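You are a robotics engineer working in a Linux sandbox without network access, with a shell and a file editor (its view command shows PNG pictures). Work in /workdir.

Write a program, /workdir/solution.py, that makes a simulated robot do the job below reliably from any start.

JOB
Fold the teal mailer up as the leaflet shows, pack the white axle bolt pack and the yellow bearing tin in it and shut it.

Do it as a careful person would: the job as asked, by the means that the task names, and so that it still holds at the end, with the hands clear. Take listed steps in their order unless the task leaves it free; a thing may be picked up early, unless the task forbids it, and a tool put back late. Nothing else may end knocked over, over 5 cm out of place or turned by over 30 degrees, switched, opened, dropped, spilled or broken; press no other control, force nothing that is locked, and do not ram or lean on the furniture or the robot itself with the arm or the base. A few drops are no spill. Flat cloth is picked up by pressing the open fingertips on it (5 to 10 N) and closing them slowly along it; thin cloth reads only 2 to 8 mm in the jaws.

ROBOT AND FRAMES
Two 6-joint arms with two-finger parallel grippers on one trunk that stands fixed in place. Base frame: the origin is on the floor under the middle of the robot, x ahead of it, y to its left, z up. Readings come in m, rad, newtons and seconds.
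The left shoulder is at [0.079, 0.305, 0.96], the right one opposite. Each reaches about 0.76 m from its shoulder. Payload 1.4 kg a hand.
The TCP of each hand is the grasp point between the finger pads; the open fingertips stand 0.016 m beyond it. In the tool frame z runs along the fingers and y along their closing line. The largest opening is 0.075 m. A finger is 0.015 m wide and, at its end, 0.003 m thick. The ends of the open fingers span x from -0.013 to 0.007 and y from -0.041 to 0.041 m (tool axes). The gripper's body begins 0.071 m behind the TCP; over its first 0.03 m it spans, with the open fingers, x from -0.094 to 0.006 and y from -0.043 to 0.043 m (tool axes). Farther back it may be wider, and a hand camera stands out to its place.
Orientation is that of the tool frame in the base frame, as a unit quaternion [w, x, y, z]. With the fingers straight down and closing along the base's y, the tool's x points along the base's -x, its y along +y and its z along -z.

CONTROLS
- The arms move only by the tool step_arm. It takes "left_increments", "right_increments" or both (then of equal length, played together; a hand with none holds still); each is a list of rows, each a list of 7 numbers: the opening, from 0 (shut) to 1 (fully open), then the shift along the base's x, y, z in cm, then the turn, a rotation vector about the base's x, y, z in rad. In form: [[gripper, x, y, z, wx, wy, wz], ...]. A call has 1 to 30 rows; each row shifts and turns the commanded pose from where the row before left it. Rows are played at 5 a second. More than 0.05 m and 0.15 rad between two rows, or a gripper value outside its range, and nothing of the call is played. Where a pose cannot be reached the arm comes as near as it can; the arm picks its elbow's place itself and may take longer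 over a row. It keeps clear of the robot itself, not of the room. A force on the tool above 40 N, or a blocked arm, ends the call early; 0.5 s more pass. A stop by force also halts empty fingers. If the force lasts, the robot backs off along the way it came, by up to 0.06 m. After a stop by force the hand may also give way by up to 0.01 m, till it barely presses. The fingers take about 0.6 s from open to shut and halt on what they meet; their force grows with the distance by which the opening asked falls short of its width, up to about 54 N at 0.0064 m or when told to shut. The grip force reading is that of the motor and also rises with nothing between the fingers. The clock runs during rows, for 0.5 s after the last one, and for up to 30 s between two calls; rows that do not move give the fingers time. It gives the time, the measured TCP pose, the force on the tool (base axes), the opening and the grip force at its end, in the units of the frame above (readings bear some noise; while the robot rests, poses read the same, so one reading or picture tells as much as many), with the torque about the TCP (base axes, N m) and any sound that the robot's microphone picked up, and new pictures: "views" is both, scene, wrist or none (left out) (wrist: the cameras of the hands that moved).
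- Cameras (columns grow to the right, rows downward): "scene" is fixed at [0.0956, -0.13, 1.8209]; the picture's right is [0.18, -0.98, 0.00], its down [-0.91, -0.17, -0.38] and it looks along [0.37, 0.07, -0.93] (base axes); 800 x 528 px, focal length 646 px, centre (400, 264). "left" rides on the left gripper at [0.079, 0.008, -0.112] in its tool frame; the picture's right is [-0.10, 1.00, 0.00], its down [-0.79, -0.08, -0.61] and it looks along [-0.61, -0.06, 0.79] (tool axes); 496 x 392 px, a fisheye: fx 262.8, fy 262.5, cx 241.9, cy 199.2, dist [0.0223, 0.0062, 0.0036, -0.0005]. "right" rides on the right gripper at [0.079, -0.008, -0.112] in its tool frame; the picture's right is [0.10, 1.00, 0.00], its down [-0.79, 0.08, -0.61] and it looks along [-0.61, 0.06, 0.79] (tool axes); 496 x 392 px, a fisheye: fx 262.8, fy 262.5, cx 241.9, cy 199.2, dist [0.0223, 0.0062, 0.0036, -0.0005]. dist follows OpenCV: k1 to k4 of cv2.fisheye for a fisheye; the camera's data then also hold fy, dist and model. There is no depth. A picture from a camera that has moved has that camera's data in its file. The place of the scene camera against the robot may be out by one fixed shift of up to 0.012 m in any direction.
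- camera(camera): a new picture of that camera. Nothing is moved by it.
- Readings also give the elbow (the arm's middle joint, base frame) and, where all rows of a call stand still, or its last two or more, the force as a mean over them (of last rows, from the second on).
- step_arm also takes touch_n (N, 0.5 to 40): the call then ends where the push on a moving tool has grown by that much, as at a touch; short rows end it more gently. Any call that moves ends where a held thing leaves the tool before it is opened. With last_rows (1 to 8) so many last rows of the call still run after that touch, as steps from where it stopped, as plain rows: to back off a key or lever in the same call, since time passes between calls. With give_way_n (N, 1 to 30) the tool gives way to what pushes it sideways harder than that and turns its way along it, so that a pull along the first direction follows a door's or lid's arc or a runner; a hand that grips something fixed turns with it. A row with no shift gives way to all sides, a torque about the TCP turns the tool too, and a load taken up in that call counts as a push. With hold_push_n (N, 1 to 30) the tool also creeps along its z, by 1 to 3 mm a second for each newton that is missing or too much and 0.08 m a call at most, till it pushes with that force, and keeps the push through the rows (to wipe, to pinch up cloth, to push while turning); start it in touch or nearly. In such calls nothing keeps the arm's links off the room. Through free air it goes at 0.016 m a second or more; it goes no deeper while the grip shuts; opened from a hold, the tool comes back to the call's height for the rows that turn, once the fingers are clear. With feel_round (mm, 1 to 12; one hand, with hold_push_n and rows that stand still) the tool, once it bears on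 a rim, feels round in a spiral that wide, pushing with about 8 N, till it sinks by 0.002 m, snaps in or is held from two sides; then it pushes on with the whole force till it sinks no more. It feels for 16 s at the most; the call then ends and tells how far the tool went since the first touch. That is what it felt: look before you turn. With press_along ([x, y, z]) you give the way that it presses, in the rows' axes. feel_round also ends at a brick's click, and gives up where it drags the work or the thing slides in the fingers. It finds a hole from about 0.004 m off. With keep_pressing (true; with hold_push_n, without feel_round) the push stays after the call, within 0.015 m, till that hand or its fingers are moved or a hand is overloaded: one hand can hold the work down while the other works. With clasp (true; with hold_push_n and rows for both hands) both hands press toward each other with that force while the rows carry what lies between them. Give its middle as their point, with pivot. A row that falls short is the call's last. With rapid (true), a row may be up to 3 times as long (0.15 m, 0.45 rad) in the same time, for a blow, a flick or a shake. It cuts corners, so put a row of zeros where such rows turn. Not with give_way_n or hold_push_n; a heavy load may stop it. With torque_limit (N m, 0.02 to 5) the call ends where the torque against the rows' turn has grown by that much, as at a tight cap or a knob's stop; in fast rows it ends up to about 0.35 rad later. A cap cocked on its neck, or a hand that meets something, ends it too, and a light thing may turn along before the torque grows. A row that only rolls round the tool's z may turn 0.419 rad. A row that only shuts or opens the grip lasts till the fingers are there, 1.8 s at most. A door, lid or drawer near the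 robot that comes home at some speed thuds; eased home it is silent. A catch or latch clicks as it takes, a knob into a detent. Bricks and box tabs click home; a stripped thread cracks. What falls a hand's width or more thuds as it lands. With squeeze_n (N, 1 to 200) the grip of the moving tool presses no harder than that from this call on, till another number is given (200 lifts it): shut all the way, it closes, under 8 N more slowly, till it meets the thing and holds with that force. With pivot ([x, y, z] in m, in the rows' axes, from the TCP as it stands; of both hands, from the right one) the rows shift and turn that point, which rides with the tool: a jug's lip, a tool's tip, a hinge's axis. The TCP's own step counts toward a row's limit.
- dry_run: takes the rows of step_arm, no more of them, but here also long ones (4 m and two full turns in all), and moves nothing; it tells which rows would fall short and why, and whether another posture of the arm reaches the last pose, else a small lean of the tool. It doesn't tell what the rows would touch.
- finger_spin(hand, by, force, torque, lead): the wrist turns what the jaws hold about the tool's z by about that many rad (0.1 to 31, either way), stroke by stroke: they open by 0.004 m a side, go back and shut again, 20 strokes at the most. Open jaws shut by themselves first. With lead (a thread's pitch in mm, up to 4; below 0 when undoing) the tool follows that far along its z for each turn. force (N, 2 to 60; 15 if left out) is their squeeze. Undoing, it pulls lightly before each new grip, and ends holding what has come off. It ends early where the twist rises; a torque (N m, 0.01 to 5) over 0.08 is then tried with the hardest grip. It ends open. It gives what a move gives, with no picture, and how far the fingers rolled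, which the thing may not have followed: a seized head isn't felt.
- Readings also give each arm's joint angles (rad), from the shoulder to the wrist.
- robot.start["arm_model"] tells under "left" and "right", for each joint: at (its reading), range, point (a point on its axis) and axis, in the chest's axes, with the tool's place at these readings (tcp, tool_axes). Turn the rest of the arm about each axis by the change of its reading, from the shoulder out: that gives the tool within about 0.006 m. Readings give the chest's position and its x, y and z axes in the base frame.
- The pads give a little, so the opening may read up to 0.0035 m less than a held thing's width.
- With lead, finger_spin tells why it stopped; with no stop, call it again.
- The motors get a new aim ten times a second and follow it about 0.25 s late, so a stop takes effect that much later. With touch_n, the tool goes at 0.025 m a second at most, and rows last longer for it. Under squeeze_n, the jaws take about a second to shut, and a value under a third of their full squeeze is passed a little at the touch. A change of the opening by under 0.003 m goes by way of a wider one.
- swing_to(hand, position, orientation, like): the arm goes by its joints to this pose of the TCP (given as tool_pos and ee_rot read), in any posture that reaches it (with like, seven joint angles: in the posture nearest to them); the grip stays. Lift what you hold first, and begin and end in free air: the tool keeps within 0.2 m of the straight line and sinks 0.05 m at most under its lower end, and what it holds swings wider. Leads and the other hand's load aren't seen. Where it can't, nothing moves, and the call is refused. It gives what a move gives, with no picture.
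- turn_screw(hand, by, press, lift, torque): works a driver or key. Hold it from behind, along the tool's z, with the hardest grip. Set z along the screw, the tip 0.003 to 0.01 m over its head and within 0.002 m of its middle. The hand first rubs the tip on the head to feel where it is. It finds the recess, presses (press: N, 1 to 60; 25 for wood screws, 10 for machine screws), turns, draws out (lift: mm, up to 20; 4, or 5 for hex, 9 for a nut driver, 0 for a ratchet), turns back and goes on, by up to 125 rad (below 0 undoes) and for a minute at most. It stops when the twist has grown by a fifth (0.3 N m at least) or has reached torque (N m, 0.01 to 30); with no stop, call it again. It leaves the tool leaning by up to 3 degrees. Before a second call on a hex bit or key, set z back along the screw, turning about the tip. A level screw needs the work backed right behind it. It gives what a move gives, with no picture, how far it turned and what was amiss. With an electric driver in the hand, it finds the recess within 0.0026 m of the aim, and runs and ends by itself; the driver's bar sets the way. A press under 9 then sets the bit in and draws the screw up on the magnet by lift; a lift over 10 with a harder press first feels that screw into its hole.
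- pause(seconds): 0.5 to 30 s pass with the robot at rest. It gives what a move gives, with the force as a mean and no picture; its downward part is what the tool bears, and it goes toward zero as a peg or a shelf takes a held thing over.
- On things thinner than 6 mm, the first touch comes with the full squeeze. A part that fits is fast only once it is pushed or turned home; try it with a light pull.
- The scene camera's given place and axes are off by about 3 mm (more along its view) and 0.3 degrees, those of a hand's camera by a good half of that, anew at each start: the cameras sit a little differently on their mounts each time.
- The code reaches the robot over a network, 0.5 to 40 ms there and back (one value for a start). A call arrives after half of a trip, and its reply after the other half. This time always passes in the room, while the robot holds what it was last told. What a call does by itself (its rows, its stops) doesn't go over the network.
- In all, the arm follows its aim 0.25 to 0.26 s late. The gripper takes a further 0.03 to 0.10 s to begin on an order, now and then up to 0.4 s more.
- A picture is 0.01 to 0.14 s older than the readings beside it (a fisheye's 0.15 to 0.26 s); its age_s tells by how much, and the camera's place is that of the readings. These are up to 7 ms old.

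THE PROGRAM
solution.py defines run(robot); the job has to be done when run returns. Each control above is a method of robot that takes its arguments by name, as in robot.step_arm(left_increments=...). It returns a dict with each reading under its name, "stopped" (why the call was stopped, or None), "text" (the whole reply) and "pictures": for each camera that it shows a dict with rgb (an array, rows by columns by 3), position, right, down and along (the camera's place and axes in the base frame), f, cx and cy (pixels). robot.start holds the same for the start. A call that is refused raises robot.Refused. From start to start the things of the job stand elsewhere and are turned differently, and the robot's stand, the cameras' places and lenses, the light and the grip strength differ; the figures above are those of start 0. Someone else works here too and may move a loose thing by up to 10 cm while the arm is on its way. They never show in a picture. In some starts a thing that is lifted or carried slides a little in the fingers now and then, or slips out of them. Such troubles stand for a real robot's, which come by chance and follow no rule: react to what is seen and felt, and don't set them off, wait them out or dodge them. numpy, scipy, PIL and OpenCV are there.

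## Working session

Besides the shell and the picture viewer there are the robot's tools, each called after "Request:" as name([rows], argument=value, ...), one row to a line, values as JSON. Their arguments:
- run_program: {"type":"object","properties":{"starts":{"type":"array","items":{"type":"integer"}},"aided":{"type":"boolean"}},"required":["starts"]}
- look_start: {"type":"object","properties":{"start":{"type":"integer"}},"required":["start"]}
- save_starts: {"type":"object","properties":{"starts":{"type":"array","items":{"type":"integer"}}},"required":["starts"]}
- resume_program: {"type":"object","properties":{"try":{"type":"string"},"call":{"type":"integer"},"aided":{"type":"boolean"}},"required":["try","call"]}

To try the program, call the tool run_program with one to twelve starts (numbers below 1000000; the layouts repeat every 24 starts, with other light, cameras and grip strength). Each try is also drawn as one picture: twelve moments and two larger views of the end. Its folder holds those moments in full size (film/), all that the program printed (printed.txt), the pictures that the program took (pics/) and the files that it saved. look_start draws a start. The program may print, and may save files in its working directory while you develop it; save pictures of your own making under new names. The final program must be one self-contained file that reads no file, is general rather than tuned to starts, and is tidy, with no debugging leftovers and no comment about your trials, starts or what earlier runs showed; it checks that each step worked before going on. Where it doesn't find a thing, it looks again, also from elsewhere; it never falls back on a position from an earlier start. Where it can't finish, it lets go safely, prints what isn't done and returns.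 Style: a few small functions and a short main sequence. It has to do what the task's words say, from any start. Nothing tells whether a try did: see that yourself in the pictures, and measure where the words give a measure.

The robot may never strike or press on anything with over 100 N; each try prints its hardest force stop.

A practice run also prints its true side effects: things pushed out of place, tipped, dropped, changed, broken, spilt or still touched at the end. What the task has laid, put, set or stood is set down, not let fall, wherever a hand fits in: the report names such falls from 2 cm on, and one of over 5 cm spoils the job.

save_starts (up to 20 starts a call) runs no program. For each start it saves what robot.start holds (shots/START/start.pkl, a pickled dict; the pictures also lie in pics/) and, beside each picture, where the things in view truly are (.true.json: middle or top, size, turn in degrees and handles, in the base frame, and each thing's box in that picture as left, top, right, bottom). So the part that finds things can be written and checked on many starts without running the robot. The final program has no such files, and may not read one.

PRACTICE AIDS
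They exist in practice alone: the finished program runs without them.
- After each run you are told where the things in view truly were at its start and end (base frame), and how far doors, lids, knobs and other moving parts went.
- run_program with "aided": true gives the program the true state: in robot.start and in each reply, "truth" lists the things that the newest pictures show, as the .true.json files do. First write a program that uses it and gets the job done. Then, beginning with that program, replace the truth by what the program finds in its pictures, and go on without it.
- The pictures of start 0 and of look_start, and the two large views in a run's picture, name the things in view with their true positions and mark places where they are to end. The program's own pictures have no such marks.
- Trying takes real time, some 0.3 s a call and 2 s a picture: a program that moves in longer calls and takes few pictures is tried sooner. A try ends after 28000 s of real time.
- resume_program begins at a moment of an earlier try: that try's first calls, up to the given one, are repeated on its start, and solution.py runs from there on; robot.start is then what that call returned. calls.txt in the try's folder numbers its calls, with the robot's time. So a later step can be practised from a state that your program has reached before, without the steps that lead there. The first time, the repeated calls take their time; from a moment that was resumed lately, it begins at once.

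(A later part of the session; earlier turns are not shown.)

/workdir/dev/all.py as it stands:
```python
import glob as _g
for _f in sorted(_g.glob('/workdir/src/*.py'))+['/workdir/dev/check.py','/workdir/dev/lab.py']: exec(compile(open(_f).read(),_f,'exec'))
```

```bash
cd /workdir; cat src/60_fold.py src/70_shut.py
```

```text
# ---------------------------------------------------------------- front and back wall

def prying(angle, width, opening, newtons=0, lever=0):
    """The waypoint at which the hand, astride the front wall, has rocked by angle on its inner fingertip."""
    toe = np.array([40, -52, CARD])
    T = turn(U, -angle, toe) @ tip_at(toe, attitude(-90, 2.3, 0), -width / 2)
    return Stop(T, opening, (0, 0, -newtons), (0, lever, TIP))


def pry_front(cell):
    """Pinches the front wall between its edge and the floor and rocks it up, which leaves a gap under it."""
    cell.go({"right": [prying(0, 73, JAW).raised(h) for h in (40, 10)]})
    pressed = cell.go({"right": [prying(0, 73, JAW), prying(0, 73, JAW, 18, -8)]}, step=8)
    cell.say("pressed", ["right"], ["front"], -1)  # dev
    pinch = [prying(0, 70, 0, 18, lever) for lever in np.linspace(-8, -28, 12)]
    rocked = pressed and cell.go({"right": pinch}, squeeze_n=13)
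    cell.say("shut", ["right"], ["front"], -1)  # dev
    rocked = rocked and cell.go({"right": [prying(26, 69, 0, 20, -36)] * 6}, step=5)
    cell.say("rocked", ["right"], ["front"], -1, "right")  # dev
    free = prying(26 * rocked, JAW, JAW, 18 * rocked, -36)
    cell.go({"right": [free, free, free.eased(), prying(5, JAW, JAW).raised(40)]}, squeeze_n=200)
    cell.moved(3, 1)
    return rocked


def push_front(cell, low):
    """Slips a finger under the front wall and folds it: to upright while it lies low, else well past that."""
    hold, scoop = holding((-52, 5), attitude(180, 35, -110), 0, 16), attitude(-80, 38, 0)
    entry = [at((22, v, w), scoop, 40, 1) for v, w in ((-132, 40), (-132, 9), (-111, 8))]
    arc = [scooping("front", {"front": a}, (22, -120.5), scoop, 40, 1, 11, 5) for a in (22, 36, 50)]
    arc += [pushing("front", {"front": a}, (22, -108), attitude(toward, lean, 0), 40, 1, newtons)
            for a, toward, lean, newtons in ((65, -80, 38, 6), (82, -65, 36, 6), (100, -50, 32, 6), (120, -35, 29, 6),
                                             (136, -25, 28, 7), (146, -25, 28, 12))]
    arc = entry[1:] + arc[:6] if low else [entry[1].raised(6)] + arc
    retreat = [stop.eased() for stop in arc[-2:3:-1]]
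    cell.go({"left": [hold.raised(80), hold.raised(70)], "right": [entry[0].raised(40), entry[0]]})
    press_down(cell, "left", hold)
    cell.go({"right": arc}, step=8)
    cell.arms.wait(2 if low else 15)
    cell.say("held", HANDS, ["front"], 1, "right")  # dev
    cell.go({"right": retreat + [retreat[-1].raised(70)]}, step=10)
    lift_off(cell, "left", hold)
    cell.folds["front"] = 42 if low else 85
    cell.moved(8, 3)


def fold_front(cell):
    """Folds the front wall so far that it springs back to upright."""
    enough = 80
    for _ in range(10):
        cell.fly({"left": sided("left", BESIDE), "right": [prying(5, JAW, JAW).raised(70)]})
        angle = cell.angle("right", "front")
        if angle > enough:
            return stand_by(cell)
        if angle < 28 and misplacement(cell) > 1:
            rest(cell)
            lay_straight(cell)
        elif angle >= 28 or pry_front(cell):
            cell.track("right", {"front": 5})
            push_front(cell, angle < 37)
        enough = 73 if angle > 60 else enough
    raise Trouble("the front wall does not stand")


def take_front(cell, hand, lean=30, angle=86):
    """Grips the front wall beside the notch and holds it at that angle; gives the grip."""
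    upright = at((45, -61.5, 30), attitude(0, lean, 0))
    grip, = sided(hand, upright.moved(turn(U, 90 - angle, np.array([0, -61.5, CARD / 2]))))
    hover = grip._replace(opening=36).raised(60)
    for _ in range(3):
        cell.fly({hand: [hover]})
        cell.track(hand, {"front": 3})
        cell.go({hand: [hover, hover.raised(-60)]})
        cell.grip(hand, 0)
        if 1 < cell.arms.width(hand) < 6:
            cell.folds["front"] = angle
            return grip
        let_go(cell, hand, grip)
    raise Trouble("the front wall could not be gripped")


def let_go(cell, hand, grip, height=70):
    grasp = grip._replace(opening=36)
    cell.go({hand: [grip, grasp, grasp, grasp.raised(height)]})


def slide_to(cell, hand, grip, y, yaw, newtons=0):
    """Slides the gripped mailer along the bench to y and yaw, and presses it down there."""
    place = (cell.bench, y, yaw)
    cell.go({hand: [grip.raised(2)]}, step=20, frame=on_table(*place))
    cell.go({hand: [grip, grip.plus(0, 0, -newtons)]}, step=8, frame=on_table(*place))
    cell.moved(4, 2, place)
    cell.look(hand, {"front": 3})


ROD = attitude(0, 70, -90)


def behind_lid(angle, newtons, radius=130, A=ROD, u=82, rub=0):
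    """The waypoint at which the right hand's shut fingers, coming from the side, bear on the back of the lid."""
    stop = at((u, 61.5 + radius * cos(angle), radius * sin(angle)), A)
    return stop.plus(*apply(turn(U, angle), (0, -rub, newtons)))


def reach_under_lid(cell):
    """Lays the mailer askew and, while the lid lies flat, tilts it by its front wall to get a finger under that."""
    grip = take_front(cell, "left")
    slide_to(cell, "left", grip, 25, -107)
    if cell.folds.get("back", 0) < 25:
        cell.go({"left": [grip.moved(turn(V, -12, np.array([-221.5, 0, 0])))],
                 "right": [at((180, 190, w), ROD) for w in (70, 23)]}, step=15)
        cell.go({"right": [at((78, 190, 23), ROD)]}, step=15)
        cell.say("under", HANDS, ["front", "back"], 0)  # dev
        cell.go({"left": [grip.raised(4)]}, step=8)
    else:
        cell.go({"right": [behind_lid(11, 0).moved(shift(100, 0, h)) for h in (50, 0)] + [behind_lid(11, 0)]})
    let_go(cell, "left", grip.raised(4))
    cell.say("free", HANDS, ["front", "back", "lid", "right wing"], 0, "right")  # dev


def raise_back(cell):
    """Lifts the back wall by the lid as far as the hand on the floor allows."""
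    hold = holding((-28, 9), attitude(268, 26, 180), 0, 15)
    cell.go({"left": [hold.raised(80), hold.raised(25)]})
    cell.go({"left": [hold.raised(-2), hold], "right": [behind_lid(11, 1)]}, step=6)
    cell.go({"right": [behind_lid(a, 2.3) for a in (28, 46, 64, 82, 95, 104)]}, step=10)
    cell.arms.wait(8)
    cell.say("raised", HANDS, ["back", "lid", "right wing"], 0, "scene")  # dev
    cell.go({"right": [behind_lid(a, 0) for a in (85, 60, 35)]}, step=12)
    lift_off(cell, "left", hold)
    cell.folds["back"] = 54
    cell.moved(6, 3)


def push_back(cell):
    """Folds the back wall well past upright, from where it springs back; rubbing down the lid keeps the mailer put."""
    hold = holding((-188, -5), attitude(190, 38, 190), 75, 16)
    arc = [behind_lid(a, n, r, attitude(0, lean, -90), 76, rub) for a, n, rub, r, lean in (
        (35, 0, 0, 125, 70), (55, 0, 0, 122, 70), (74, 1, .8, 116, 68), (90, 2, 1.8, 108, 65), (104, 2.7, 2.4, 98, 62),
        (118, 3.2, 2.6, 87, 58), (132, 4, 2, 78, 55), (146, 8, 0, 76, 52))]
    cell.go({"left": [hold.raised(90)]})
    press_down(cell, "left", hold)
    cell.go({"right": arc}, step=10)
    cell.arms.wait(15)
    cell.say("held", HANDS, ["back", "lid", "right wing", "left wing", "right back ear", "front"], 0, "scene")  # dev
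    away = behind_lid(72, 0, 95)
    cell.go({"right": [stop.eased() for stop in arc[:2:-1]] + [away, away.moved(shift(110, 0, 20))]}, step=15)
    lift_off(cell, "left", hold)
    cell.folds.update({"back": 88, "left back ear": -16, "right back ear": -16})


def fold_back(cell):
    for _ in range(4):
        reach_under_lid(cell)
        if cell.folds.get("back", 0) < 45:
            raise_back(cell)
            cell.track("left", {"front": 3, "back": 6, "lid": 4}, ["back"])
        if cell.folds["back"] > 30:
            push_back(cell)
        else:
            cell.go({"right": [behind_lid(30, 0).moved(shift(100, 0, 20))]})
        stand_by(cell)
        cell.moved(6, 3)
        cell.track("scene", {"lid": 2}, ["back"])
        cell.track("right", {"front": 3, "back": 4, "right front ear": 6, "right back ear": 6})
        if cell.folds["back"] > 80:
            return
    raise Trouble("the back wall does not stand")


# ---------------------------------------------------------------- ears and side walls

def nudge_back(cell, hand):
    """Drags the back wall upright again by its ear's upper edge; the crease's friction keeps it there."""
    A = attitude(-55, 54, -140)
    path = [at((87, v, w), A, force=force) for v, w, force in (
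        (20, 80, (0, 0, 0)), (50, 68, (0, 0, 0)), (50, 54, (0, 0, -3)), (30, 47, (0, -1.5, -3.5)), (22, 68, (0, 0, 0)))]
    cell.go({hand: sided(hand, path[0].moved(shift(70, 0, 0)), *path[:2])})
    cell.go({hand: sided(hand, *path[2:])}, step=8)
    cell.go({hand: sided(hand, path[-1].moved(shift(110, -20, 10)))})
    cell.folds["back"] = 88


def ear_push(wall, wall_angle, angle, newtons):
    """The waypoint at which the shut fingers have swept the wall's ear round by angle."""
    if wall == "front":
        place, A = (137, -84), attitude(5, 45, 5)
    else:
        toward, lean = (np.interp(angle, (90, 130), ends) for ends in ((-25, -38), (56, 65)))
        place, A = (139, 84), attitude(toward, lean, -120)
    ear = f"right {wall} ear"
    return pushing(ear, {wall: wall_angle, ear: angle}, place, A, 0, 0, newtons)


def fold_ear(cell, hand, wall):
    """Sweeps an ear round till it nearly lies against its wall, from where it springs back to square."""
    ear, wall_angle = f"{hand} {wall} ear", cell.folds[wall]
    start = cell.folds.get(ear, 0) - 22
    entry = ear_push(wall, wall_angle, start, 0)
    sweep = [ear_push(wall, wall_angle - (wall == "back") * max(0, a - 100) / 4, a, min(2, (a - start) / 30))
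             for a in np.arange(152, start, -20)[::-1]]
    cell.go({hand: sided(hand, entry.moved(shift(45, 0, 40)), entry.moved(shift(35, 0, 0)), entry)})
    cell.go({hand: sided(hand, *sweep)}, step=10)
    cell.arms.wait(10)
    cell.say("held", [hand], [wall, ear], 0, hand)  # dev
    back = [ear_push(wall, wall_angle, a, 0) for a in (140, 110, 75)]
    cell.go({hand: sided(hand, *back, back[-1].moved(shift(70, 0, 50)))}, step=20)
    cell.folds.update({ear: 90, "back": 73, hand + " wing": 10} if wall == "back" else {ear: 100})


def side_attitude(lean):
    return turn(U, 24) @ attitude(0, lean, -90)


def side_push(outer, over, lean, opening, newtons):
    """The waypoint at which the inner finger pushes on the inner wall, which is bent over by that much."""
    folds = {"right outer": outer, "right top": over / 2, "right inner": over / 2}
    return pushing("right inner", folds, (203, -22), side_attitude(lean), opening, 1, newtons)


def rolling(over):
    """The waypoint at which the inner finger has turned the inner wall by over, the other one backing the outer wall."""
    top = min(90, .7 * over)
    T = panel_poses({"right outer": 90, "right top": top, "right inner": over - top})["right inner"]
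    inner, outer = apply(T, (204, -22, -CARD / 2)), np.array([100.5, -22, 22])
    gap = inner - outer
    lean = np.degrees(np.arctan2(gap[2], -gap[0])) * np.clip((185 - over) / 40, 0, 1) - np.clip(over - 150, 0, 10)
    force = (2.5 * T[:3, 0] + 4 * T[:3, 2]) * np.clip((175 - over) / 80, 0, 1)
    return at(inner, side_attitude(lean), np.linalg.norm(gap), 1, force)


def seat_tabs(cell, hand):
    """Pinches the double wall and rocks the hand inward, which draws the inner wall down until its tabs click."""
    clicks = cell.arms.clicks
    for rocks in (((-8, 0), (-16, 5), (4, 0), (-20, 9)), ((6, 0), (-22, 11)), ((6, 0), (-24, 13))):
        for lean, push in rocks:
            cell.go({hand: sided(hand, *[at((94, -22, 22), side_attitude(lean), 0, 0, (0, 0, -push))] * 4)}, step=8)
            cell.say(f"seat {lean}", [hand], [hand + n for n in (" outer", " top", " inner")], SIDE[hand], hand if push else None)  # dev
        if cell.arms.clicks > clicks:
            break
    grasp = at((94, -22, 22), side_attitude(0))
    cell.go({hand: sided(hand, grasp, *[grasp._replace(opening=34).raised(h) for h in (0, 0, 90)])})


def roll_side(cell, hand, grip):
    """Tilts the mailer to get a finger under the side, lifts that, and rolls its inner wall over the ears."""
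    holder = other(hand)
    pivot = -SIDE[hand] * (98 if cell.folds.get(holder + " outer") else 221.5)
    tilt = np.degrees(42 / (221.5 + abs(pivot)))
    cell.go({holder: [grip.moved(turn(V, -SIDE[hand] * tilt, np.array([pivot, 0, 0])))],
             hand: sided(hand, at((255, -22, 60), side_attitude(52)), at((255, -22, 16), side_attitude(52)))}, step=20)
    cell.go({hand: sided(hand, at((188, -22, 16), side_attitude(52)))}, step=15)
    cell.go({holder: [grip, grip.plus(0, 0, -12)]}, step=8)
    names = [hand + n for n in (" outer", " top", " inner", " front ear", " back ear")] + ["back", "front"]  # dev
    cell.say("down", HANDS, names, 0, hand)  # dev
    stages = ((22, 15, 52, 0, 1), (48, 18, 52, 0, 1.5), (72, 18, 52, 0, 1.8), (90, 25, 52, 30, 2.5), (91, 58, 48, 62, 3.5))
    cell.go({hand: sided(hand, *[side_push(*stage) for stage in stages])}, step=10)
    cell.say("up", [hand], names, SIDE[hand], hand)  # dev
    cell.go({hand: sided(hand, *map(rolling, (85, 105, 125, 145, 160, 160)))}, step=6)
    cell.say("rolled", [hand], names, SIDE[hand], hand)  # dev


def build_side(cell, hand):
    holder = other(hand)
    grip = take_front(cell, holder, 36)
    slide_to(cell, holder, grip, 0, -90, 12)
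    cell.track(hand, {"front": 2, "back": 4, hand + " front ear": 6, hand + " back ear": 6})
    for wall in ("front", "back"):
        until(lambda: cell.angle(hand, f"{hand} {wall} ear", {wall: 5}) > 75, lambda: fold_ear(cell, hand, wall),
              f"the {hand} {wall} ear does not stay folded")
    nudge_back(cell, hand)
    cell.say("ears", HANDS, None, 0, hand)  # dev
    clicks = cell.arms.clicks
    roll_side(cell, hand, grip)
    seat_tabs(cell, hand)
    let_go(cell, holder, grip)
    stand_by(cell)
    cell.say("side", [], None, 0, "scene")  # dev
    if cell.arms.clicks == clicks:
        raise Trouble(f"the {hand} wall's tabs did not click home")
    cell.folds.update({hand + " outer": 90, hand + " top": 82, hand + " inner": 98})
    cell.moved(5, 2)
    cell.track(hand, {"front": 3, "back": 3})


# ---------------------------------------------------------------- shutting

UPRIGHT = {"back": 90}


def turning(panel, grip, angle, lid=0):
    """The waypoint at which a grip on a panel of the upright lid has folded that panel by angle."""
    folded = panel_poses({**UPRIGHT, "lid": lid, panel: angle})[panel]
    return grip.moved(folded @ inverse(panel_poses(UPRIGHT)[panel]))


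def withdrawn(stop, distance, opening):
    return Stop(stop.pose @ shift(0, 0, -distance), opening)


def curling(angle, gap=0, u=124):
    """The waypoint at which one fingertip has folded the wing by angle, the other one backing the lid."""
    T = panel_poses({**UPRIGHT, "right wing": angle})["right wing"]
    tip = apply(T, (u, 192, -CARD / 2 - gap))
    opening = 63 - tip[1] + np.interp(angle, (105, 140), (16, 0))
    return at(tip, attitude(0, 58, 0), opening, 1, T[:3, 2] * np.interp(angle, (55, 90, 120, 160), (0, 3, 4, 2)) * (1, .5, 0))


def fold_wing(cell, hand):
    """Turns a wing halfway in a pinch, then squeezes it toward the lid, from where it springs back to square."""
    grip = at((112, 61.5, 132), attitude(0, 55, 0))
    arc = [turning("right wing", grip, a) for a in range(0, 106, 15)]
    cell.go({hand: sided(hand, withdrawn(grip, 55, 50), withdrawn(grip, 0, 50))})
    cell.grip(hand, 0)
    names = [hand + " wing", "lid", "back", "tuck"]  # dev
    cell.go({hand: sided(hand, *arc, arc[-1], arc[-1], arc[-1])}, step=20)
    cell.say("turned", HANDS, names, 0, hand)  # dev
    entry = curling(50, 12)
    cell.go({hand: sided(hand, *arc[6:3:-1], *[withdrawn(arc[4], d, 30) for d in (0, 0, 50)], withdrawn(entry, 45, entry.opening), entry)}, step=25)
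    cell.go({hand: sided(hand, *map(curling, (60, 80, 100, 120, 140, 155, 155)))}, step=8)
    cell.arms.wait(10)
    cell.say("curled", [hand], names, SIDE[hand], hand)  # dev
    away = curling(80, 8, 119).eased()
    cell.go({hand: sided(hand, *[curling(a, 0, 119).eased() for a in (140, 125, 110, 95)], away, withdrawn(away, 70, away.opening))}, step=15)
    cell.folds[hand + " wing"] = 88


def crease_tuck(cell):
    """Bends the tuck flap only so far that it keeps the spring which will hold the lid shut."""
    grip = at((56, 61.5, 203), attitude(0, 26, 0))
    arc = [turning("tuck", grip, a, 2 - a / 18) for a in range(0, 91, 15)]
    around = withdrawn(grip, 0, 56)
    cell.go({"right": [around.moved(shift(90, 0, 0)), around]})
    cell.grip("right", 0)
    cell.go({"right": arc}, step=18)
    cell.arms.wait(10)
    cell.say("turned", HANDS, ["tuck", "lid", "back"], 0, "right")  # dev
    loose = turning("tuck", grip, 54, 5)
    cell.go({"right": [loose] + [withdrawn(loose, d, 30) for d in (0, 0, 45)] + [BESIDE.raised(80)]}, step=20)
    cell.folds["tuck"] = 54
    cell.say("free", HANDS, ["tuck", "lid", "back"], 0, "right")  # dev


def fork(lid, tuck, finger, back=0, down=0, opening=None, lean=48, tilt=None):
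    """The waypoint astride the crease between lid and tuck flap: fingertip 1 lies on the flap, or -1 on the lid."""
    poses = panel_poses({**UPRIGHT, "lid": lid, "tuck": tuck})
    tips = {-1: apply(poses["lid"], (35, 204, -CARD)), 1: apply(poses["tuck"], (35, 276.5, -CARD))}
    opening = opening or np.linalg.norm(tips[1] - tips[-1])
    A = turn(U, max(-52, lid + tuck / 2 - 90) if tilt is None else tilt) @ attitude(0, lean, 0)
    stop = at(tips[finger], A, opening, finger, (0, back, -down))
    return stop._replace(pose=stop.pose @ shift(-6, 0, 0), point=(6, *stop.point[1:]))


def pinch_corner(cell):
    """Presses the tuck flap down past square, then pinches it against the lid; tells whether it is held so."""
    entry = fork(-2, 44, 1, opening=JAW)
    stages = ((3, 52, -.3, 0), (10, 60, -.4, .8), (16, 70, -.1, 1.8), (17, 80, .4, 2.7), (15, 92, 1.3, 3.7), (11, 104, 1.5, 4.2))
    press = [fork(lid, tuck, 1, back, down, JAW) for lid, tuck, back, down in stages]
    cell.go({"right": [entry.moved(shift(110, 0, 10)), entry]})
    cell.go({"right": press}, step=6)
    cell.say("pressed", ["right"], ["tuck", "lid"], 1, "right")  # dev
    if cell.tip("right")[2] > press[-1].tip[2] - 12:
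        lead = shift(cell.insist({"right": press[-1]}, (0, 1, 1), 5)["right"])
        pinch = [fork(11, 104, 1, 1.3, 3.7, opening).moved(lead) for opening in (69, 62, 55)]
        cell.go({"right": pinch + [fork(11, 108, 1, .8, 3), fork(12, 115, 1, 0, 1.5)]}, step=8)
        cell.folds.update(lid=11, tuck=112)
        cell.say(f"pinched {lead[:3, 3].round()}", ["right"], ["tuck", "lid"], 1)  # dev
        if cell.look("right", {"lid": 4}, ["tuck"]) and cell.folds["tuck"] > 95:
            return True
    here = Stop(inverse(cell.box) @ cell.tool("right"), JAW)
    cell.go({"right": [here, here, withdrawn(here, 90, JAW)]}, step=15)
    cell.folds.update(lid=5, tuck=56)
    return False


def tuck_in(cell):
    """Lowers the pinched lid till the flap is inside the front wall, lets the flap go and presses the lid home."""
    names = ["tuck", "lid", "back", "front", "left wing", "right wing"]  # dev
    stages = ((22, 2, 46), (36, 2.4, 42), (50, 2.6, 38), (62, 2.8, 34), (73, 3.5, 30))
    cell.go({"right": [fork(lid, 115, 1, 0, down, lean=lean) for lid, down, lean in stages]}, step=16)
    cell.say("in", ["right"], names, 1, "right")  # dev
    cell.go({"right": [fork(75, 100, -1, 0, 5, 51, 28, 20), fork(79, 100, -1, 0, 5.5, 58, 25, 0)]}, step=12)
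    cell.say("upright", ["right"], names, -1, "right")  # dev
    home = fork(90, 90, -1, 0, 7, 58, 25, -8)
    cell.go({"right": [home, home]}, step=6)
    cell.arms.wait(15)
    cell.go({"right": [home.eased(), home.raised(70)]}, step=10)
    cell.folds.update(lid=90, tuck=90)
    cell.say("shut", ["right"], names, 0, "right")  # dev


def face_right_hand(cell, grip):
    """Turns the gripped mailer so that the right hand can get at the lid's corner."""
    slide_to(cell, "left", grip, 40, -116)
    step_back(cell, "left", grip)


def step_back(cell, holder, grip):
    let_go(cell, holder, grip, 40)
    cell.go({holder: sided(holder, at((170, -70, 90), attitude(0, 35, -20), 36))})
    stand_by(cell, [holder] if holder == "left" else HANDS)


def fold_wings(cell):
    for hand in HANDS:
        holder = other(hand)
        grip = take_front(cell, holder, 42, 88)
        slide_to(cell, holder, grip, 20 * SIDE[hand], -90 - 15 * SIDE[hand], 10)
        cell.track("scene", {"back": 2, "lid": 2})
        until(lambda: cell.angle("scene", hand + " wing", {"lid": 3}) > 70, lambda: fold_wing(cell, hand),
              f"the {hand} wing does not stay folded")
        if hand == "left":
            step_back(cell, holder, grip)
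    until(lambda: cell.angle("right", "tuck", {"lid": 3}) > 38, lambda: crease_tuck(cell), "the tuck flap does not bend")
    face_right_hand(cell, grip)


def shut(cell):
    for _ in range(3):
        cell.track("right", {"back": 3, "lid": 4, "tuck": 5})
        if pinch_corner(cell):
            break
        stand_by(cell)
        cell.moved(10, 4)
        cell.track("scene", {"lid": 5, "tuck": 5})
        face_right_hand(cell, take_front(cell, "left", 42, 88))
    else:
        raise Trouble("the tuck flap could not be pinched")
    tuck_in(cell)
    stand_by(cell)
    cell.moved(8, 3)
    cell.say("end", [], None, 0, "scene")  # dev
    if cell.angle("right", "lid", {"front": 3}) < 78:
        raise Trouble("the lid does not stay shut")
```

```bash
cd /workdir; cat dev/lab.py; cat dev/lg.sh dev/x.sh dev/full.py; cat dev/relook.py
```

```text
# practice helpers (dev only)
import pickle,os,glob,time as _time
TRUE_NAMES={'front wall':'front','back wall':'back','lid':'lid','tuck flap':'tuck'}
for _s in SIDE:
    TRUE_NAMES.update({f'{_s} front ear':f'{_s} front ear',f'{_s} back ear':f'{_s} back ear',f'{_s} lid wing':f'{_s} wing',f'{_s} outer wall':f'{_s} outer',f'{_s} wall top':f'{_s} top',f'{_s} inner wall':f'{_s} inner'})
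class Spy:
    """wraps the robot: logs replies and truth, keeps state for resuming"""
    def __init__(s,r): s.r=r;s.start=r.start;s.Refused=r.Refused;s.log=[];s.folds={};s.B=None;s.tilt=0;s.things={};s.states={};s.fresh=set();s.eat(r.start)
    def eat(s,r):
        t=r.get('truth') or []
        if isinstance(t,dict): t=t['things']
        if t: s.fresh=set()
        for q in t:
            s.things[q['name']]=q;n=TRUE_NAMES.get(q['name'][12:])
            if n and 'now' in q: s.folds[n]=q['now'];s.fresh.add(n)
            if q['name']=='teal mailer': s.B=on_table(1000*q['centre'][0],1000*q['centre'][1],q['yaw']);s.tilt=q['tilt'];s.z=q['centre'][2];s.fresh.add('floor')
    def __getattr__(s,n):
        f=getattr(s.r,n)
        def g(**k):
            r=f(**k);s.eat(r);s.log.append(n);s.last=r
            if n!='dry_run':
                x=[l for l in r['text'].split('\n') if l and not l.startswith(('left_','right_','chest','time','Pictures','picture','stops so far')) and 'joints allow' not in l]
                if (x and n!='camera') or r['stopped']: log('  |',len(s.log),(r['stopped'] or ' | '.join(x))[:130])
            return r
        return g
import copy
class LabArms(Arms):
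    def move(s,ways,step=35,**o):
        for h,w in ways.items():
            for T,_ in w:
                if T is not None and joint_room(h,T)<0: log('LIMIT',h,T[:3,3].round(),round(joint_room(h,T),2))
        ok=super().move(ways,step,**o);s.lab.snap();return ok
    def wait(s,t): super().wait(t);s.lab.snap()
def log(*a): print(*a,file=open('log.txt','a'))
class Lab(Cell):
    cams=True
    def __init__(s,robot):
        s.spy=Spy(robot);a=LabArms(s.spy);a.lab=s;super().__init__(a);s.keep={};s.n=0;s.base=0
        if robot.start['time']>0:
            k=s.key();best=None
            for f in sorted(glob.glob('/workdir/runs/*/states.pkl'))[::-1][:80]:
                try: S=pickle.load(open(f,'rb'))
                except Exception: continue
                for q,st in S.items():
                    d=.1*abs(q[0]-k[0])+500*(abs(np.subtract(q[1],k[1])).max()+abs(np.subtract(q[2],k[2])).max())
                    if len(st)==10 and(best is None or d<best[0]): best=(d,f,st)
                if best and best[0]<.15: break
            if best[0]>2.5: raise SystemError(f'NO STATE {k} {best[:2]}')
            a.aim,a.opening,s.keep,s.spy.folds,s.spy.B,s.state,s.spread,s.folds,s.edge,s.load=best[2];s.load=s.load and (s.load[0],Stop(*s.load[1]));s.base=s.keep['calls'];log('resumed',s.base)
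    def key(s): r=s.arms.reply;return (round(r['time'],1),tuple(np.round(r['right_tool_pos'],3)),tuple(np.round(r['left_tool_pos'],3)))
    def snap(s):
        s.keep['calls']=s.base+len(s.spy.log)
        s.spy.states[s.key()]=copy.deepcopy((s.arms.aim,s.arms.opening,s.keep,s.spy.folds,s.spy.B,s.state,s.spread,s.folds,s.edge,s.load and (s.load[0],tuple(s.load[1]))))
    def save(s): pickle.dump(s.spy.states,open('states.pkl','wb'))
    def note(s,cam,view,seen,folds,share):
        s.n=s.base+len(s.spy.log);cv2.imwrite(f'fit{s.n:03d}.jpg',overlay(view,seen,folds,f'{s.n} {share:.2f}'));s._last=(seen,folds,share)
    def err(s):
        sp=s.spy
        if sp.B is None or 'floor' not in sp.fresh: return ''
        D=inverse(s.box)@sp.B;return f" box({D[0,3]:.0f},{D[1,3]:.0f},{yaw_of(D):.0f}"+(f",t{sp.tilt},z{sp.z*1000-741:.0f})" if sp.tilt else ')')
    def look(s,cam,loose={},doubted=()):
        b0=s.box;pre=copy.deepcopy((s.state,s.spread,s.folds,{q:v for q,v in s.arms.reply.items() if q!='pictures'}))
        q=super().look(cam,loose,doubted);D=inverse(b0)@s.box;sp=s.spy
        if loose or doubted or not q: pickle.dump((cam,loose,doubted,pre,sp.last,dict(sp.folds),sp.B),open(f'look{s.n:03d}.pkl','wb'))
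        log(f'  look{s.n} {cam[0]} {s._last[2]:.2f}{"" if q else " FAIL"} moved({D[0,3]:.0f},{D[1,3]:.0f},{yaw_of(D):.0f}){s.err()}',' '.join(f"{short(n)}:{s._last[1].get(n,0):.0f}({sp.folds.get(n,0):.0f}{'' if n in sp.fresh else '?'})" for n in {**dict.fromkeys(doubted),**loose}));s.snap();return q
    def track(s,cam,loose={},doubted=()):
        if 'truth' not in s.spy.start or not s.folds: return super().track(cam,loose,doubted)
        st=s.state.copy(),s.spread.copy()
        try: super().track(cam,loose,doubted)
        except Trouble:
            s.state,s.spread=st;B=s.spy.B;s.moved(1,1,(B[0,3],B[1,3],yaw_of(B)));s.folds.update({n:v for n,v in s.spy.folds.items() if n in s.spy.fresh});log('  RESCUED')
    def say(s,tag='',hands=HANDS,names=None,finger=0,cam=None):
        if cam and s.cams and 'truth' in s.spy.start: s.spy.camera(camera=cam)
        sp=s.spy;Bi=inverse(s.box);r=s.arms.reply;s.snap();t=f"#{s.base+len(sp.log)} t{r['time']:.0f} {tag}:"
        for h in hands: t+=f" {h[0]}{apply(Bi@s.tool(h),[0,finger*s.arms.width(h)/2,TIP]).round().astype(int).tolist()} w{s.arms.width(h):.0f} F{(-Bi[:3,:3]@r[h+'_force']).round().astype(int).tolist()}"
        if cam and s.cams: t+=s.err()+' '+' '.join(f"{short(n)}{'=' if n in sp.fresh else '~'}{sp.folds[n]:.0f}" for n in names or sp.folds if n in sp.folds and(names or abs(sp.folds[n])>1.5))
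        log(t.replace(', ',','))
def short(n): return ''.join(w[0] for w in n.split()) if ' ' in n else n
def lab(robot,steps,cams=True):
    import traceback
    c=Lab(robot);c.cams=cams
    try:
        for st in steps:
            f,*a=st if isinstance(st,tuple) else (st,)
            log(f'== {f.__name__}',*[getattr(x,'name',x) for x in a],'from call',c.base+len(c.spy.log),'place',c.place.round());f(c,*a);c.snap();c.save()
        print('done',c.base+len(c.spy.log))
    except Exception as e:
        log(traceback.format_exc()[-600:]);print('FAILED in',f.__name__,repr(e)[:100])
    c.save()
def probe(c,tag,panel,finger,hand='right',names=('lid','tuck','back')):
    """where a fingertip truly is in a panel's frame, by the hand's camera"""
    st=c.state.copy(),c.spread.copy(),dict(c.folds)
    c.spy.camera(camera=hand);sp=c.spy;c.folds.update({n:sp.folds[n] for n in names if n in sp.fresh});c.moved(1,.5,(sp.B[0,3],sp.B[1,3],yaw_of(sp.B)))
    pt=lambda: apply(inverse(c.box@panel_poses(c.folds)[panel])@c.tool(hand),(6,finger*c.arms.width(hand)/2,TIP)).round().astype(int).tolist()
    a=pt();c.spread[PART[hand],PART[hand]]+=np.diag([.3,.3,.3,1,1,1,4,4,4,0,0,0])**2
    q=Cell.look(c,hand,{n:.5 for n in names})
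    log(f"#{c.base+len(sp.log)} {tag}: believed {a} seen {pt()} {c._last[2]:.2f} w{c.arms.width(hand):.0f} push {(inverse(c.box)[:3,:3]@c.arms.push(hand)).round(1)}",' '.join(f"{n}={sp.folds[n]:.0f}" for n in names))
    c.state,c.spread,c.folds=st
#!/bin/bash
# dev/lg.sh run start from-pattern [to-pattern]
sed -n "/$3/,/${4:-ZZZZ}/p" /workdir/runs/$1_start$2/log.txt | grep -v "^ *File\|^    \|Traceback\|^r/src\|^$" | sed 's/ w[0-9]* F/F/g; s/moved(-*[01],-*[01],-*[01]) //; s/(the readings are.*//; s/-0\([,)]\)/0\1/g' | cut -c1-${W:-160}
#!/bin/bash
# build an experiment: solution.py = all + given file
cd /workdir; (echo "exec(open('/workdir/dev/all.py').read())"; cat "$@") > solution.py; python3 -c "compile(open('solution.py').read(),'s','exec')"
def run(robot):
    steps=[s[1:] for s in STEPS]
    lab(robot,steps[-1:] if robot.start['time']>0 else steps)
# replays saved looks offline (dev only)
exec(open('/workdir/dev/all.py').read())
class _R:
    def __init__(s,reply,pic): s.start=reply;s.pic=pic
    def camera(s,camera): return s.pic
class Replay(Cell):
    def note(s,cam,view,seen,folds,share): s.last=(view,seen,folds,share)
def relook(f,loose=None,doubted=None,folds={}):
    cam,lo,do,(state,spread,fo,reply),pic,tf,B=pickle.load(open(f,'rb'))
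    c=Replay(Arms(_R(reply,pic)));c.state,c.spread,c.folds=state,spread,{**fo,**folds};c.cam=cam
    lo=lo if loose is None else loose;do=do if doubted is None else doubted
    t=pic.get('truth') or [];t=t['things'] if isinstance(t,dict) else t
    fresh={TRUE_NAMES.get(q['name'][12:]) for q in t};c.tf=tf
    c.ok=c.look(cam,lo,do);D=inverse(c.box)@B if B is not None else np.eye(4);c.err=(D[0,3],D[1,3],yaw_of(D));fo=c.last[2]
    c.text=f"{f[-22:-4]} {cam[0]} {c.last[3]:.2f} box({D[0,3]:.0f},{D[1,3]:.0f},{yaw_of(D):.0f}) "+' '.join(f"{short(n)}:{fo.get(n,0):.0f}({tf.get(n,0):.0f}{'' if n in fresh else '?'})" for n in {**dict.fromkeys(do),**lo})
    return c
```

```bash
cd /workdir; for s in 0 1 2 3 5 6 8 14 15 19; do echo "--- $s: $(wc -l < runs/056_start$s/log.txt)"; grep -n -E "RESCUED|FAIL|LIMIT|stopped|STOP" runs/056_start$s/log.txt | cut -c1-220; done
```

```text
--- 0: 128
16:  | 41 stopped in row 18 (left hand): the force on the tool passed its limit at 40 N (the readings are from after the stop); the commande
18:  look47 s 0.25 FAIL moved(0,0,-0) box(38,13,-4) 
114:LIMIT right [395. -44. 931.] -0.0
--- 1: 134
34:  look92 r 0.41 FAIL moved(0,0,0) box(3,8,5) front:59(37)
78:  look230 l 0.26 FAIL moved(0,0,-0) box(-2,-2,0,t1,z1) lbe:90(97) back:74(87?)
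79:  look232 l 0.12 FAIL moved(0,0,-0) box(-1,40,15,t1,z1) lbe:51(97) back:71(87)
80:  look233 s 0.19 FAIL moved(0,0,-0) box(-1,40,15,t1,z1) lbe:99(97) back:73(87)
85:  | 245 stopped in row 30 (left hand): the held thing left the tool; the commanded pose is now the measured one
--- 2: 132
34:  look91 r 0.41 FAIL moved(0,0,-0) box(3,9,4) front:58(37)
78:  look229 l 0.28 FAIL moved(0,0,-0) box(0,0,-0,t1,z2) lbe:93(94) back:76(86?)
79:  look231 l 0.16 FAIL moved(0,0,-0) box(4,40,14,t1,z2) lbe:51(94) back:69(86?)
80:  look232 s 0.17 FAIL moved(0,0,-0) box(4,40,14,t1,z2) lbe:102(94) back:74(86?)
85:  | 244 stopped in row 30 (left hand): the held thing left the tool; the commanded pose is now the measured one
--- 3: 135
19:  look60 s 0.08 FAIL moved(0,0,-0) box(-61,9,-15) 
24:  | 72 stopped in row 6 (right hand): the arm was blocked; the commanded pose is now the measured one
26:  look75 r 0.00 FAIL moved(0,0,0) box(-1,-2,1) 
40:  look108 r 0.36 FAIL moved(0,0,0) box(4,11,6) front:61(36)
44:  look122 r 0.38 FAIL moved(0,0,0) box(3,7,5) front:65(44)
--- 5: 127
34:  look92 r 0.40 FAIL moved(0,0,0) box(5,9,4) front:59(39)
--- 6: 130
39:  look110 l 0.34 FAIL moved(0,0,0) box(2,-7,-0) front:86(87)
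45:  look132 l 0.50 FAIL moved(0,0,-0) box(-15,10,3) back:50(53) front:88(86) lid:1(1)
61:  | 182 stopped in row 30 (right hand): the held thing left the tool; the commanded pose is now the measured one
77:  look220 l 0.43 FAIL moved(0,0,0) box(-4,3,-1,t2,z3) lbe:94(94) back:83(86?)
78:  look222 l 0.17 FAIL moved(0,0,0) box(-4,42,13,t2,z3) lbe:51(94) back:71(86)
79:  look223 s 0.30 FAIL moved(0,0,0) box(-4,42,13,t2,z3) lbe:90(94) back:74(86)
--- 8: 136
40:  look113 r 0.50 FAIL moved(0,0,-0) box(3,8,3) front:54(44)
66:  | 201 stopped in row 29 (right hand): the held thing left the tool; the commanded pose is now the measured one
87:  | 253 stopped in row 30 (left hand): the held thing left the tool; the commanded pose is now the measured one
88:  | 254 stopped in row 3 (left hand): the held thing left the tool; the commanded pose is now the measured one
122:LIMIT right [391. -47. 935.] -0.03
--- 14: 140
22:  look69 s 0.25 FAIL moved(0,0,0) box(-28,4,-10) 
44:  look122 r 0.48 FAIL moved(0,0,0) box(3,9,3) front:49(38)
58:  look174 l 0.20 FAIL moved(0,0,0) box(-24,-4,4) back:52(52) front:86(85) lid:0(1)
--- 15: 139
19:  look57 s 0.14 FAIL moved(0,0,-0) box(24,9,8) 
23:  look68 s 0.11 FAIL moved(0,0,0) box(42,8,14) 
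45:  look123 r 0.41 FAIL moved(0,0,0) box(3,11,5) front:59(37)
86:  look249 l 0.26 FAIL moved(0,0,-0) box(-0,1,-0,t2,z2) lbe:90(96) back:75(86?)
87:  look251 l 0.20 FAIL moved(0,0,0) box(15,27,9,t2,z2) lbe:99(96) back:77(86?)
88:  look252 s 0.21 FAIL moved(0,0,0) box(15,27,9,t2,z2) lbe:111(96) back:75(86?)
--- 19: 138
19:  look59 s 0.02 FAIL moved(0,0,-0) box(30,2,14) 
41:  look114 r 0.39 FAIL moved(0,0,0) box(5,12,6) front:59(36)
85:  look252 l 0.38 FAIL moved(0,0,-0) box(-0,2,-0,t1,z1) lbe:87(98) back:73(86?)
86:  look254 l 0.24 FAIL moved(0,0,-0) box(12,25,8,t1,z1) lbe:99(98) back:77(86?)
87:  look255 s 0.25 FAIL moved(0,0,-0) box(12,25,8,t1,z1) lbe:114(98) back:76(86?)
```

```bash
cd /workdir; W=150 dev/lg.sh 056 1 "== survey"
```

```text
== survey from call 0 place [0. 0. 0.]
  look6 l 0.91 moved(12,1,1) box(-2,-4,-1) 
  look7 r 0.95 moved(2,1,1) box(-4,-5,-2) 
  look10 l 0.95 box(-4,-6,-2) 
  look11 r 0.95 box(-4,-5,-2) 
  look14 l 0.95 box(-3,-5,-2) 
  look15 r 0.95 box(-3,-5,-2) 
  look16 s 0.93 box(-2,-5,-1) 
== park white axle bolt pack from call 16 place [416. -53. 241.]
#22 t28 at w [ 386. -444.   16.]: r[355,168,12]F[1,-1,-2]
#26 t34 down: r[403,205,11]F[0,2,-3]
== park yellow bearing tin from call 30 place [416. -53. 241.]
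#39 t51 at y [494. 270.  -2.]: l[-323,-83,11]F[1,-1,-1]
#43 t57 down: l[-466,-69,12]F[1,0,0]
== lay_straight from call 47 place [416. -53. 241.]
  look48 s 0.96 box(-2,-5,-1) 
#50 t69 pressed: l[-194,-1,6]F[-1,5,-14] r[124,86,4]F[-2,1,-11]
#54 t75 dragged [array([-34.,  1.,  0.]),array([ 4.,12., 0.])]: l[-214,-97,4]F[3,-6,-12] r[24,129,7]F[-1,-3,-10]
  look57 s 0.90 moved(2,6,-4) box(-2,-4,0) 
  look60 l 0.92 box(-3,-3,0) 
  look61 r 0.92 box(-2,-3,0) 
  look64 l 0.89 box(-2,-3,0) 
  look65 r 0.92 box(-2,-3,0) 
  look68 l 0.94 box(-2,-3,0) 
  look69 r 0.92 box(-2,-3,0) 
  look70 s 0.96 box(-2,-3,0) 
== fold_front from call 70 place [432. -17. -96.]
  look73 r 0.87 box(-2,-3,0) front:7(0)
#75 t97 pressed: r[38,-52,6]F[-1,2,-22]
#76 t100 shut: r[39,-54,7]F[0,1,-22]
#78 t104 rocked: r[38,-51,7]F[0,0,-22] box(-3,-4,0) front=31
  look81 r 0.83 moved(-1,-3,0) box(-1,-2,0) front:9(10)
#87 t121 held: l[-52,11,6]F[1,1,-19] r[30,-62,39]F[0,6,2] box(3,6,4) front=70
  look92 r 0.41 FAIL box(3,8,5) front:59(37)
  look94 r 0.88 box(-1,-4,0) front:37(37)
  look95 r 0.88 box(-1,-4,0) front:36(37)
#101 t149 held: l[-53,6,5]F[1,0,-19] r[22,-52,50]F[-1,7,0] box(0,0,2) front=95
  look106 r 0.77 moved(2,4,2) box(-2,-4,0) front:52(52)
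  look107 r 0.79 box(-2,-4,0) front:52(52)
#114 t190 held: l[-54,4,5]F[2,1,-20] r[18,-17,37]F[0,5,-8] box(-1,-4,0) front=146
  look119 r 0.79 moved(-3,7,0) box(2,-11,-1) front:86(87)
== fold_back from call 121 place [452. -19. -88.]
  look124 l 0.59 moved(1,-2,0) box(2,-9,-1) front:84(87)
  look130 l 0.87 moved(2,3,1) box(1,2,-1) front:86(85)
#132 t219 under: l[-55,-64,63]F[0,-1,0] r[82,190,26]F[-2,4,-1]
#135 t223 free: l[-45,-65,102]F[0,0,2] r[81,190,26]F[-1,2,0] box(-9,-2,2,t12,z15) front=87 back=1 lid=0 rw=2
#140 t243 raised: l[-29,11,4]F[0,3,-20] r[84,45,129]F[-1,-6,0] box(-11,2,4) back=103 lid=2 rw=18
  look144 l 0.62 moved(-7,6,4) box(-4,-4,0) back:53(54) front:87(85) lid:1(1)
#151 t280 held: l[-190,-7,6]F[0,3,-20] r[77,1,42]F[-1,-3,-7] box(-4,-4,-1) back=149 lid=8 rw=12 lw=1 rbe=-31 front~85
  look156 s 0.92 moved(-3,4,0) box(-1,-8,-1) back:90(149?) lid:1(2?)
  look157 r 0.93 moved(-1,-4,-1) box(0,-4,-1) front:87(85?) back:91(149?) rfe:-0(-12) rbe:-16(-15)
== build_side right from call 157 place [ 409.   31. -102.]
  look160 l 0.83 box(-1,-4,0) front:85(85)
  look166 l 0.70 moved(-3,0,0) box(1,-2,0) front:86(86)
  look167 r 0.87 box(0,-3,0) front:86(86) back:89(87) rfe:-1(-12) rbe:-16(-15?)
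#171 t321 held: r[61,-43,25]F[0,-2,0] box(-1,-2,1) front=86 rfe=157
  look174 r 0.83 box(-1,-2,1) rfe:94(94) front:87(86)
#178 t347 held: r[60,49,34]F[-1,2,0] box(-1,-1,1) back=70 rbe=154
  look181 r 0.89 box(-2,-2,1) rbe:94(92) back:72(72)
#185 t360 ears: l[-45,-63,30]F[3,3,-18] r[197,7,80]F[1,-1,0] box(-2,-2,0) rbe=90 rfe=94 rw=12 back=89 front=86 lfe=-12 lbe=-14
#189 t367 down: l[-58,-68,30]F[8,2,-23] r[201,-13,12]F[-4,-2,1] box(-17,-6,2) ro=5 rt=4 ri=4 rfe=94 rbe=90 back=86 front=88
#191 t372 up: r[61,-25,97]F[-3,1,-5] box(-17,-6,2) ro=90 rt=28 ri=13 rfe=94 rbe=91 back=86 front=88
#194 t379 rolled: r[66,-18,34]F[0,1,-3] box(-16,-6,2) ro=89 rt=98 ri=62 rfe=90 rbe=90 back=87 front=88
#195 t381 seat -8: r[78,-18,34]F[-4,2,-5]
  | 196 heard: click, click
#197 t382 seat -16: r[77,-19,33]F[-8,4,-10] box(-15,-4,2) ro=90 rt=84 ri=96
#198 t385 seat 4: r[81,-18,35]F[5,-2,-5]
#200 t388 seat -20: r[80,-18,30]F[-10,4,-14] box(-12,-3,2) ro=90 rt=94 ri=86
#205 t396 side: box(-10,-4,1) rt=82 ri=97 ro=90 rbe=90 rfe=90 rw=12 back~87 front~87 lfe=-12 lbe=-14
  look206 r 0.90 moved(-7,1,1) box(-3,-5,0) front:88(87?) back:88(87?)
== build_side left from call 206 place [401.   7. -89.]
  look209 r 0.88 box(-2,-4,0) front:89(87)
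  look215 r 0.91 box(-3,-3,0,t1,z1) front:86(87)
  look216 l 0.78 box(-2,-4,0,t1,z1) front:86(87) back:89(87) lfe:-2(-12) lbe:-15(-14?)
#220 t424 held: l[-61,-45,25]F[0,-2,1] box(-2,-2,-1,t1,z1) front=87 lfe=160
  look223 l 0.93 box(-2,-3,-1,t1,z1) lfe:91(96) front:86(87)
#227 t450 held: l[-58,46,32]F[0,1,0] box(-2,-2,-1,t1,z1) back=87 lbe=162
  look230 l 0.26 FAIL box(-2,-2,0,t1,z1) lbe:90(97) back:74(87?)
  look232 l 0.12 FAIL box(-1,40,15,t1,z1) lbe:51(97) back:71(87)
  look233 s 0.19 FAIL box(-1,40,15,t1,z1) lbe:99(97) back:73(87)
  look234 l 0.69 box(-3,-2,0,t1,z1) back:85(87) lid:3(1?) front:85(86) lbe:97(97)
#238 t471 ears: l[-194,3,81]F[-1,-2,4] r[46,-63,33]F[-4,3,-16] box(-3,-2,0) rt=82 ri=97 ro=90 rbe~90 rfe=90 rw~12 back=91 front=86 lfe=96 lbe=84
#242 t478 down: l[-196,-15,15]F[3,-2,1] r[53,-62,33]F[-7,4,-19] box(5,0,-1) lo=11 lt=7 li=6 lfe=96 lbe=84 back=91 front=86
#244 t483 up: l[-59,-28,96]F[1,1,-4] box(5,0,-1) lo=90 lt=35 li=13 lfe=96 lbe=90 back=90 front=86
  | 245 stopped in row 30 (left hand): the held thing left the tool; the commanded pose is now the measured one
#247 t493 rolled: l[-73,-19,27]F[-1,0,-6] box(5,1,-1) lo=90 lt=88 li=74 lfe=90 lbe=91 back=90 front=86
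#248 t494 seat -8: l[-85,-19,28]F[6,2,-4]
  | 249 heard: click, click
#250 t496 seat -16: l[-85,-20,26]F[11,4,-8] box(5,1,-1) lo=90 lt=83 li=97
#251 t499 seat 4: l[-86,-19,28]F[-5,-1,-5]
#253 t502 seat -20: l[-84,-21,22]F[10,1,-14] box(5,2,-1) lo=90 lt=94 li=86
#258 t509 side: box(2,0,-1) rt=82 ri=97 ro=90 rbe~90 rfe=90 rw=12 back~90 front=86 lfe=90 lo=90 lt=92 li=87 lbe=90
  look259 l 0.89 moved(5,6,0) box(-3,-5,-1) front:86(86) back:88(90?)
== stow white axle bolt pack from call 259 place [406.  -3. -90.]
#264 t518 at w [ 394. -504.   -2.]: r[505,-5,12]F[0,0,-2]
  look268 s 0.86 box(-3,-6,0) 
  look271 s 0.88 box(-3,-6,0) 
#273 t531 down: r[36,9,17]F[-1,2,-3]
#276 t534 packed [426. -40.   0.]: r[40,7,123]F[-1,0,2]
== stow yellow bearing tin from call 277 place [407.  -3. -91.]
#286 t548 at y [576. 388.  -2.]: l[-396,166,13]F[0,2,-1]
  look290 s 0.87 box(-3,-4,1) 
  look293 s 0.85 box(-3,-4,1) 
#295 t560 down: l[-36,10,15]F[1,0,-4]
#298 t564 packed [420.  32.   2.]: l[-37,7,122]F[0,0,1]
== fold_wings from call 299 place [408.  -3. -91.]
  look302 r 0.77 box(-3,-4,0) front:87(86)
  look308 r 0.75 box(-3,-2,1) front:88(87)
  look309 s 0.85 box(-3,-3,1) back:88(90) lid:3(-1)
#313 t585 turned: l[-81,39,139]F[3,1,-2] r[51,-62,29]F[-1,2,-12] box(-2,-1,0) lw=104 lid=-0 back~90 tuck=-1
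#317 t604 curled: l[-61,49,134]F[4,1,0] box(-1,0,0) lw=150 lid=-1 back=90 tuck=-1
  look320 s 0.85 box(-2,0,0) lw:92(90) lid:3(-1)
  look327 l 0.76 box(-3,-1,0) front:90(87)
  look333 l 0.83 moved(-1,3,0) box(0,-3,0) front:88(87)
  look334 s 0.95 box(0,-5,0) back:89(90) lid:3(-1)
#338 t633 turned: l[-45,-64,30]F[0,0,-13] r[80,37,137]F[-3,1,-2] box(0,-4,1) rw=105 lid=0 back~90 tuck=-1
#342 t652 curled: r[60,50,133]F[-3,1,0] box(-1,-3,1) rw=153 lid=-0 back=90 tuck=-0
  look345 s 0.94 box(-1,-3,0) rw:67(85) lid:1(-1)
#349 t664 turned: l[-44,-63,30]F[0,1,-12] r[86,37,130]F[-1,1,-1] box(-1,-3,0) rw=110 lid=-1 back~90 tuck=-0
#353 t684 curled: r[58,49,134]F[-2,1,-1] box(-1,-2,0) rw=153 lid=-0 back=90 tuck=-0
  look356 s 0.93 box(-1,-1,0) rw:64(87) lid:1(0)
#360 t696 turned: l[-44,-63,30]F[0,2,-12] r[87,38,128]F[-3,0,0] box(-1,-1,0) rw=109 lid=-1 back~90 tuck=-0
#364 t715 curled: r[59,51,132]F[-3,2,-1] box(-1,-1,0) rw=154 lid=-0 back=90 tuck=-0
  look367 s 0.93 box(-1,-1,0) rw:64(87) lid:1(0)
<run_path>.Trouble: the right wing does not stay folded
```

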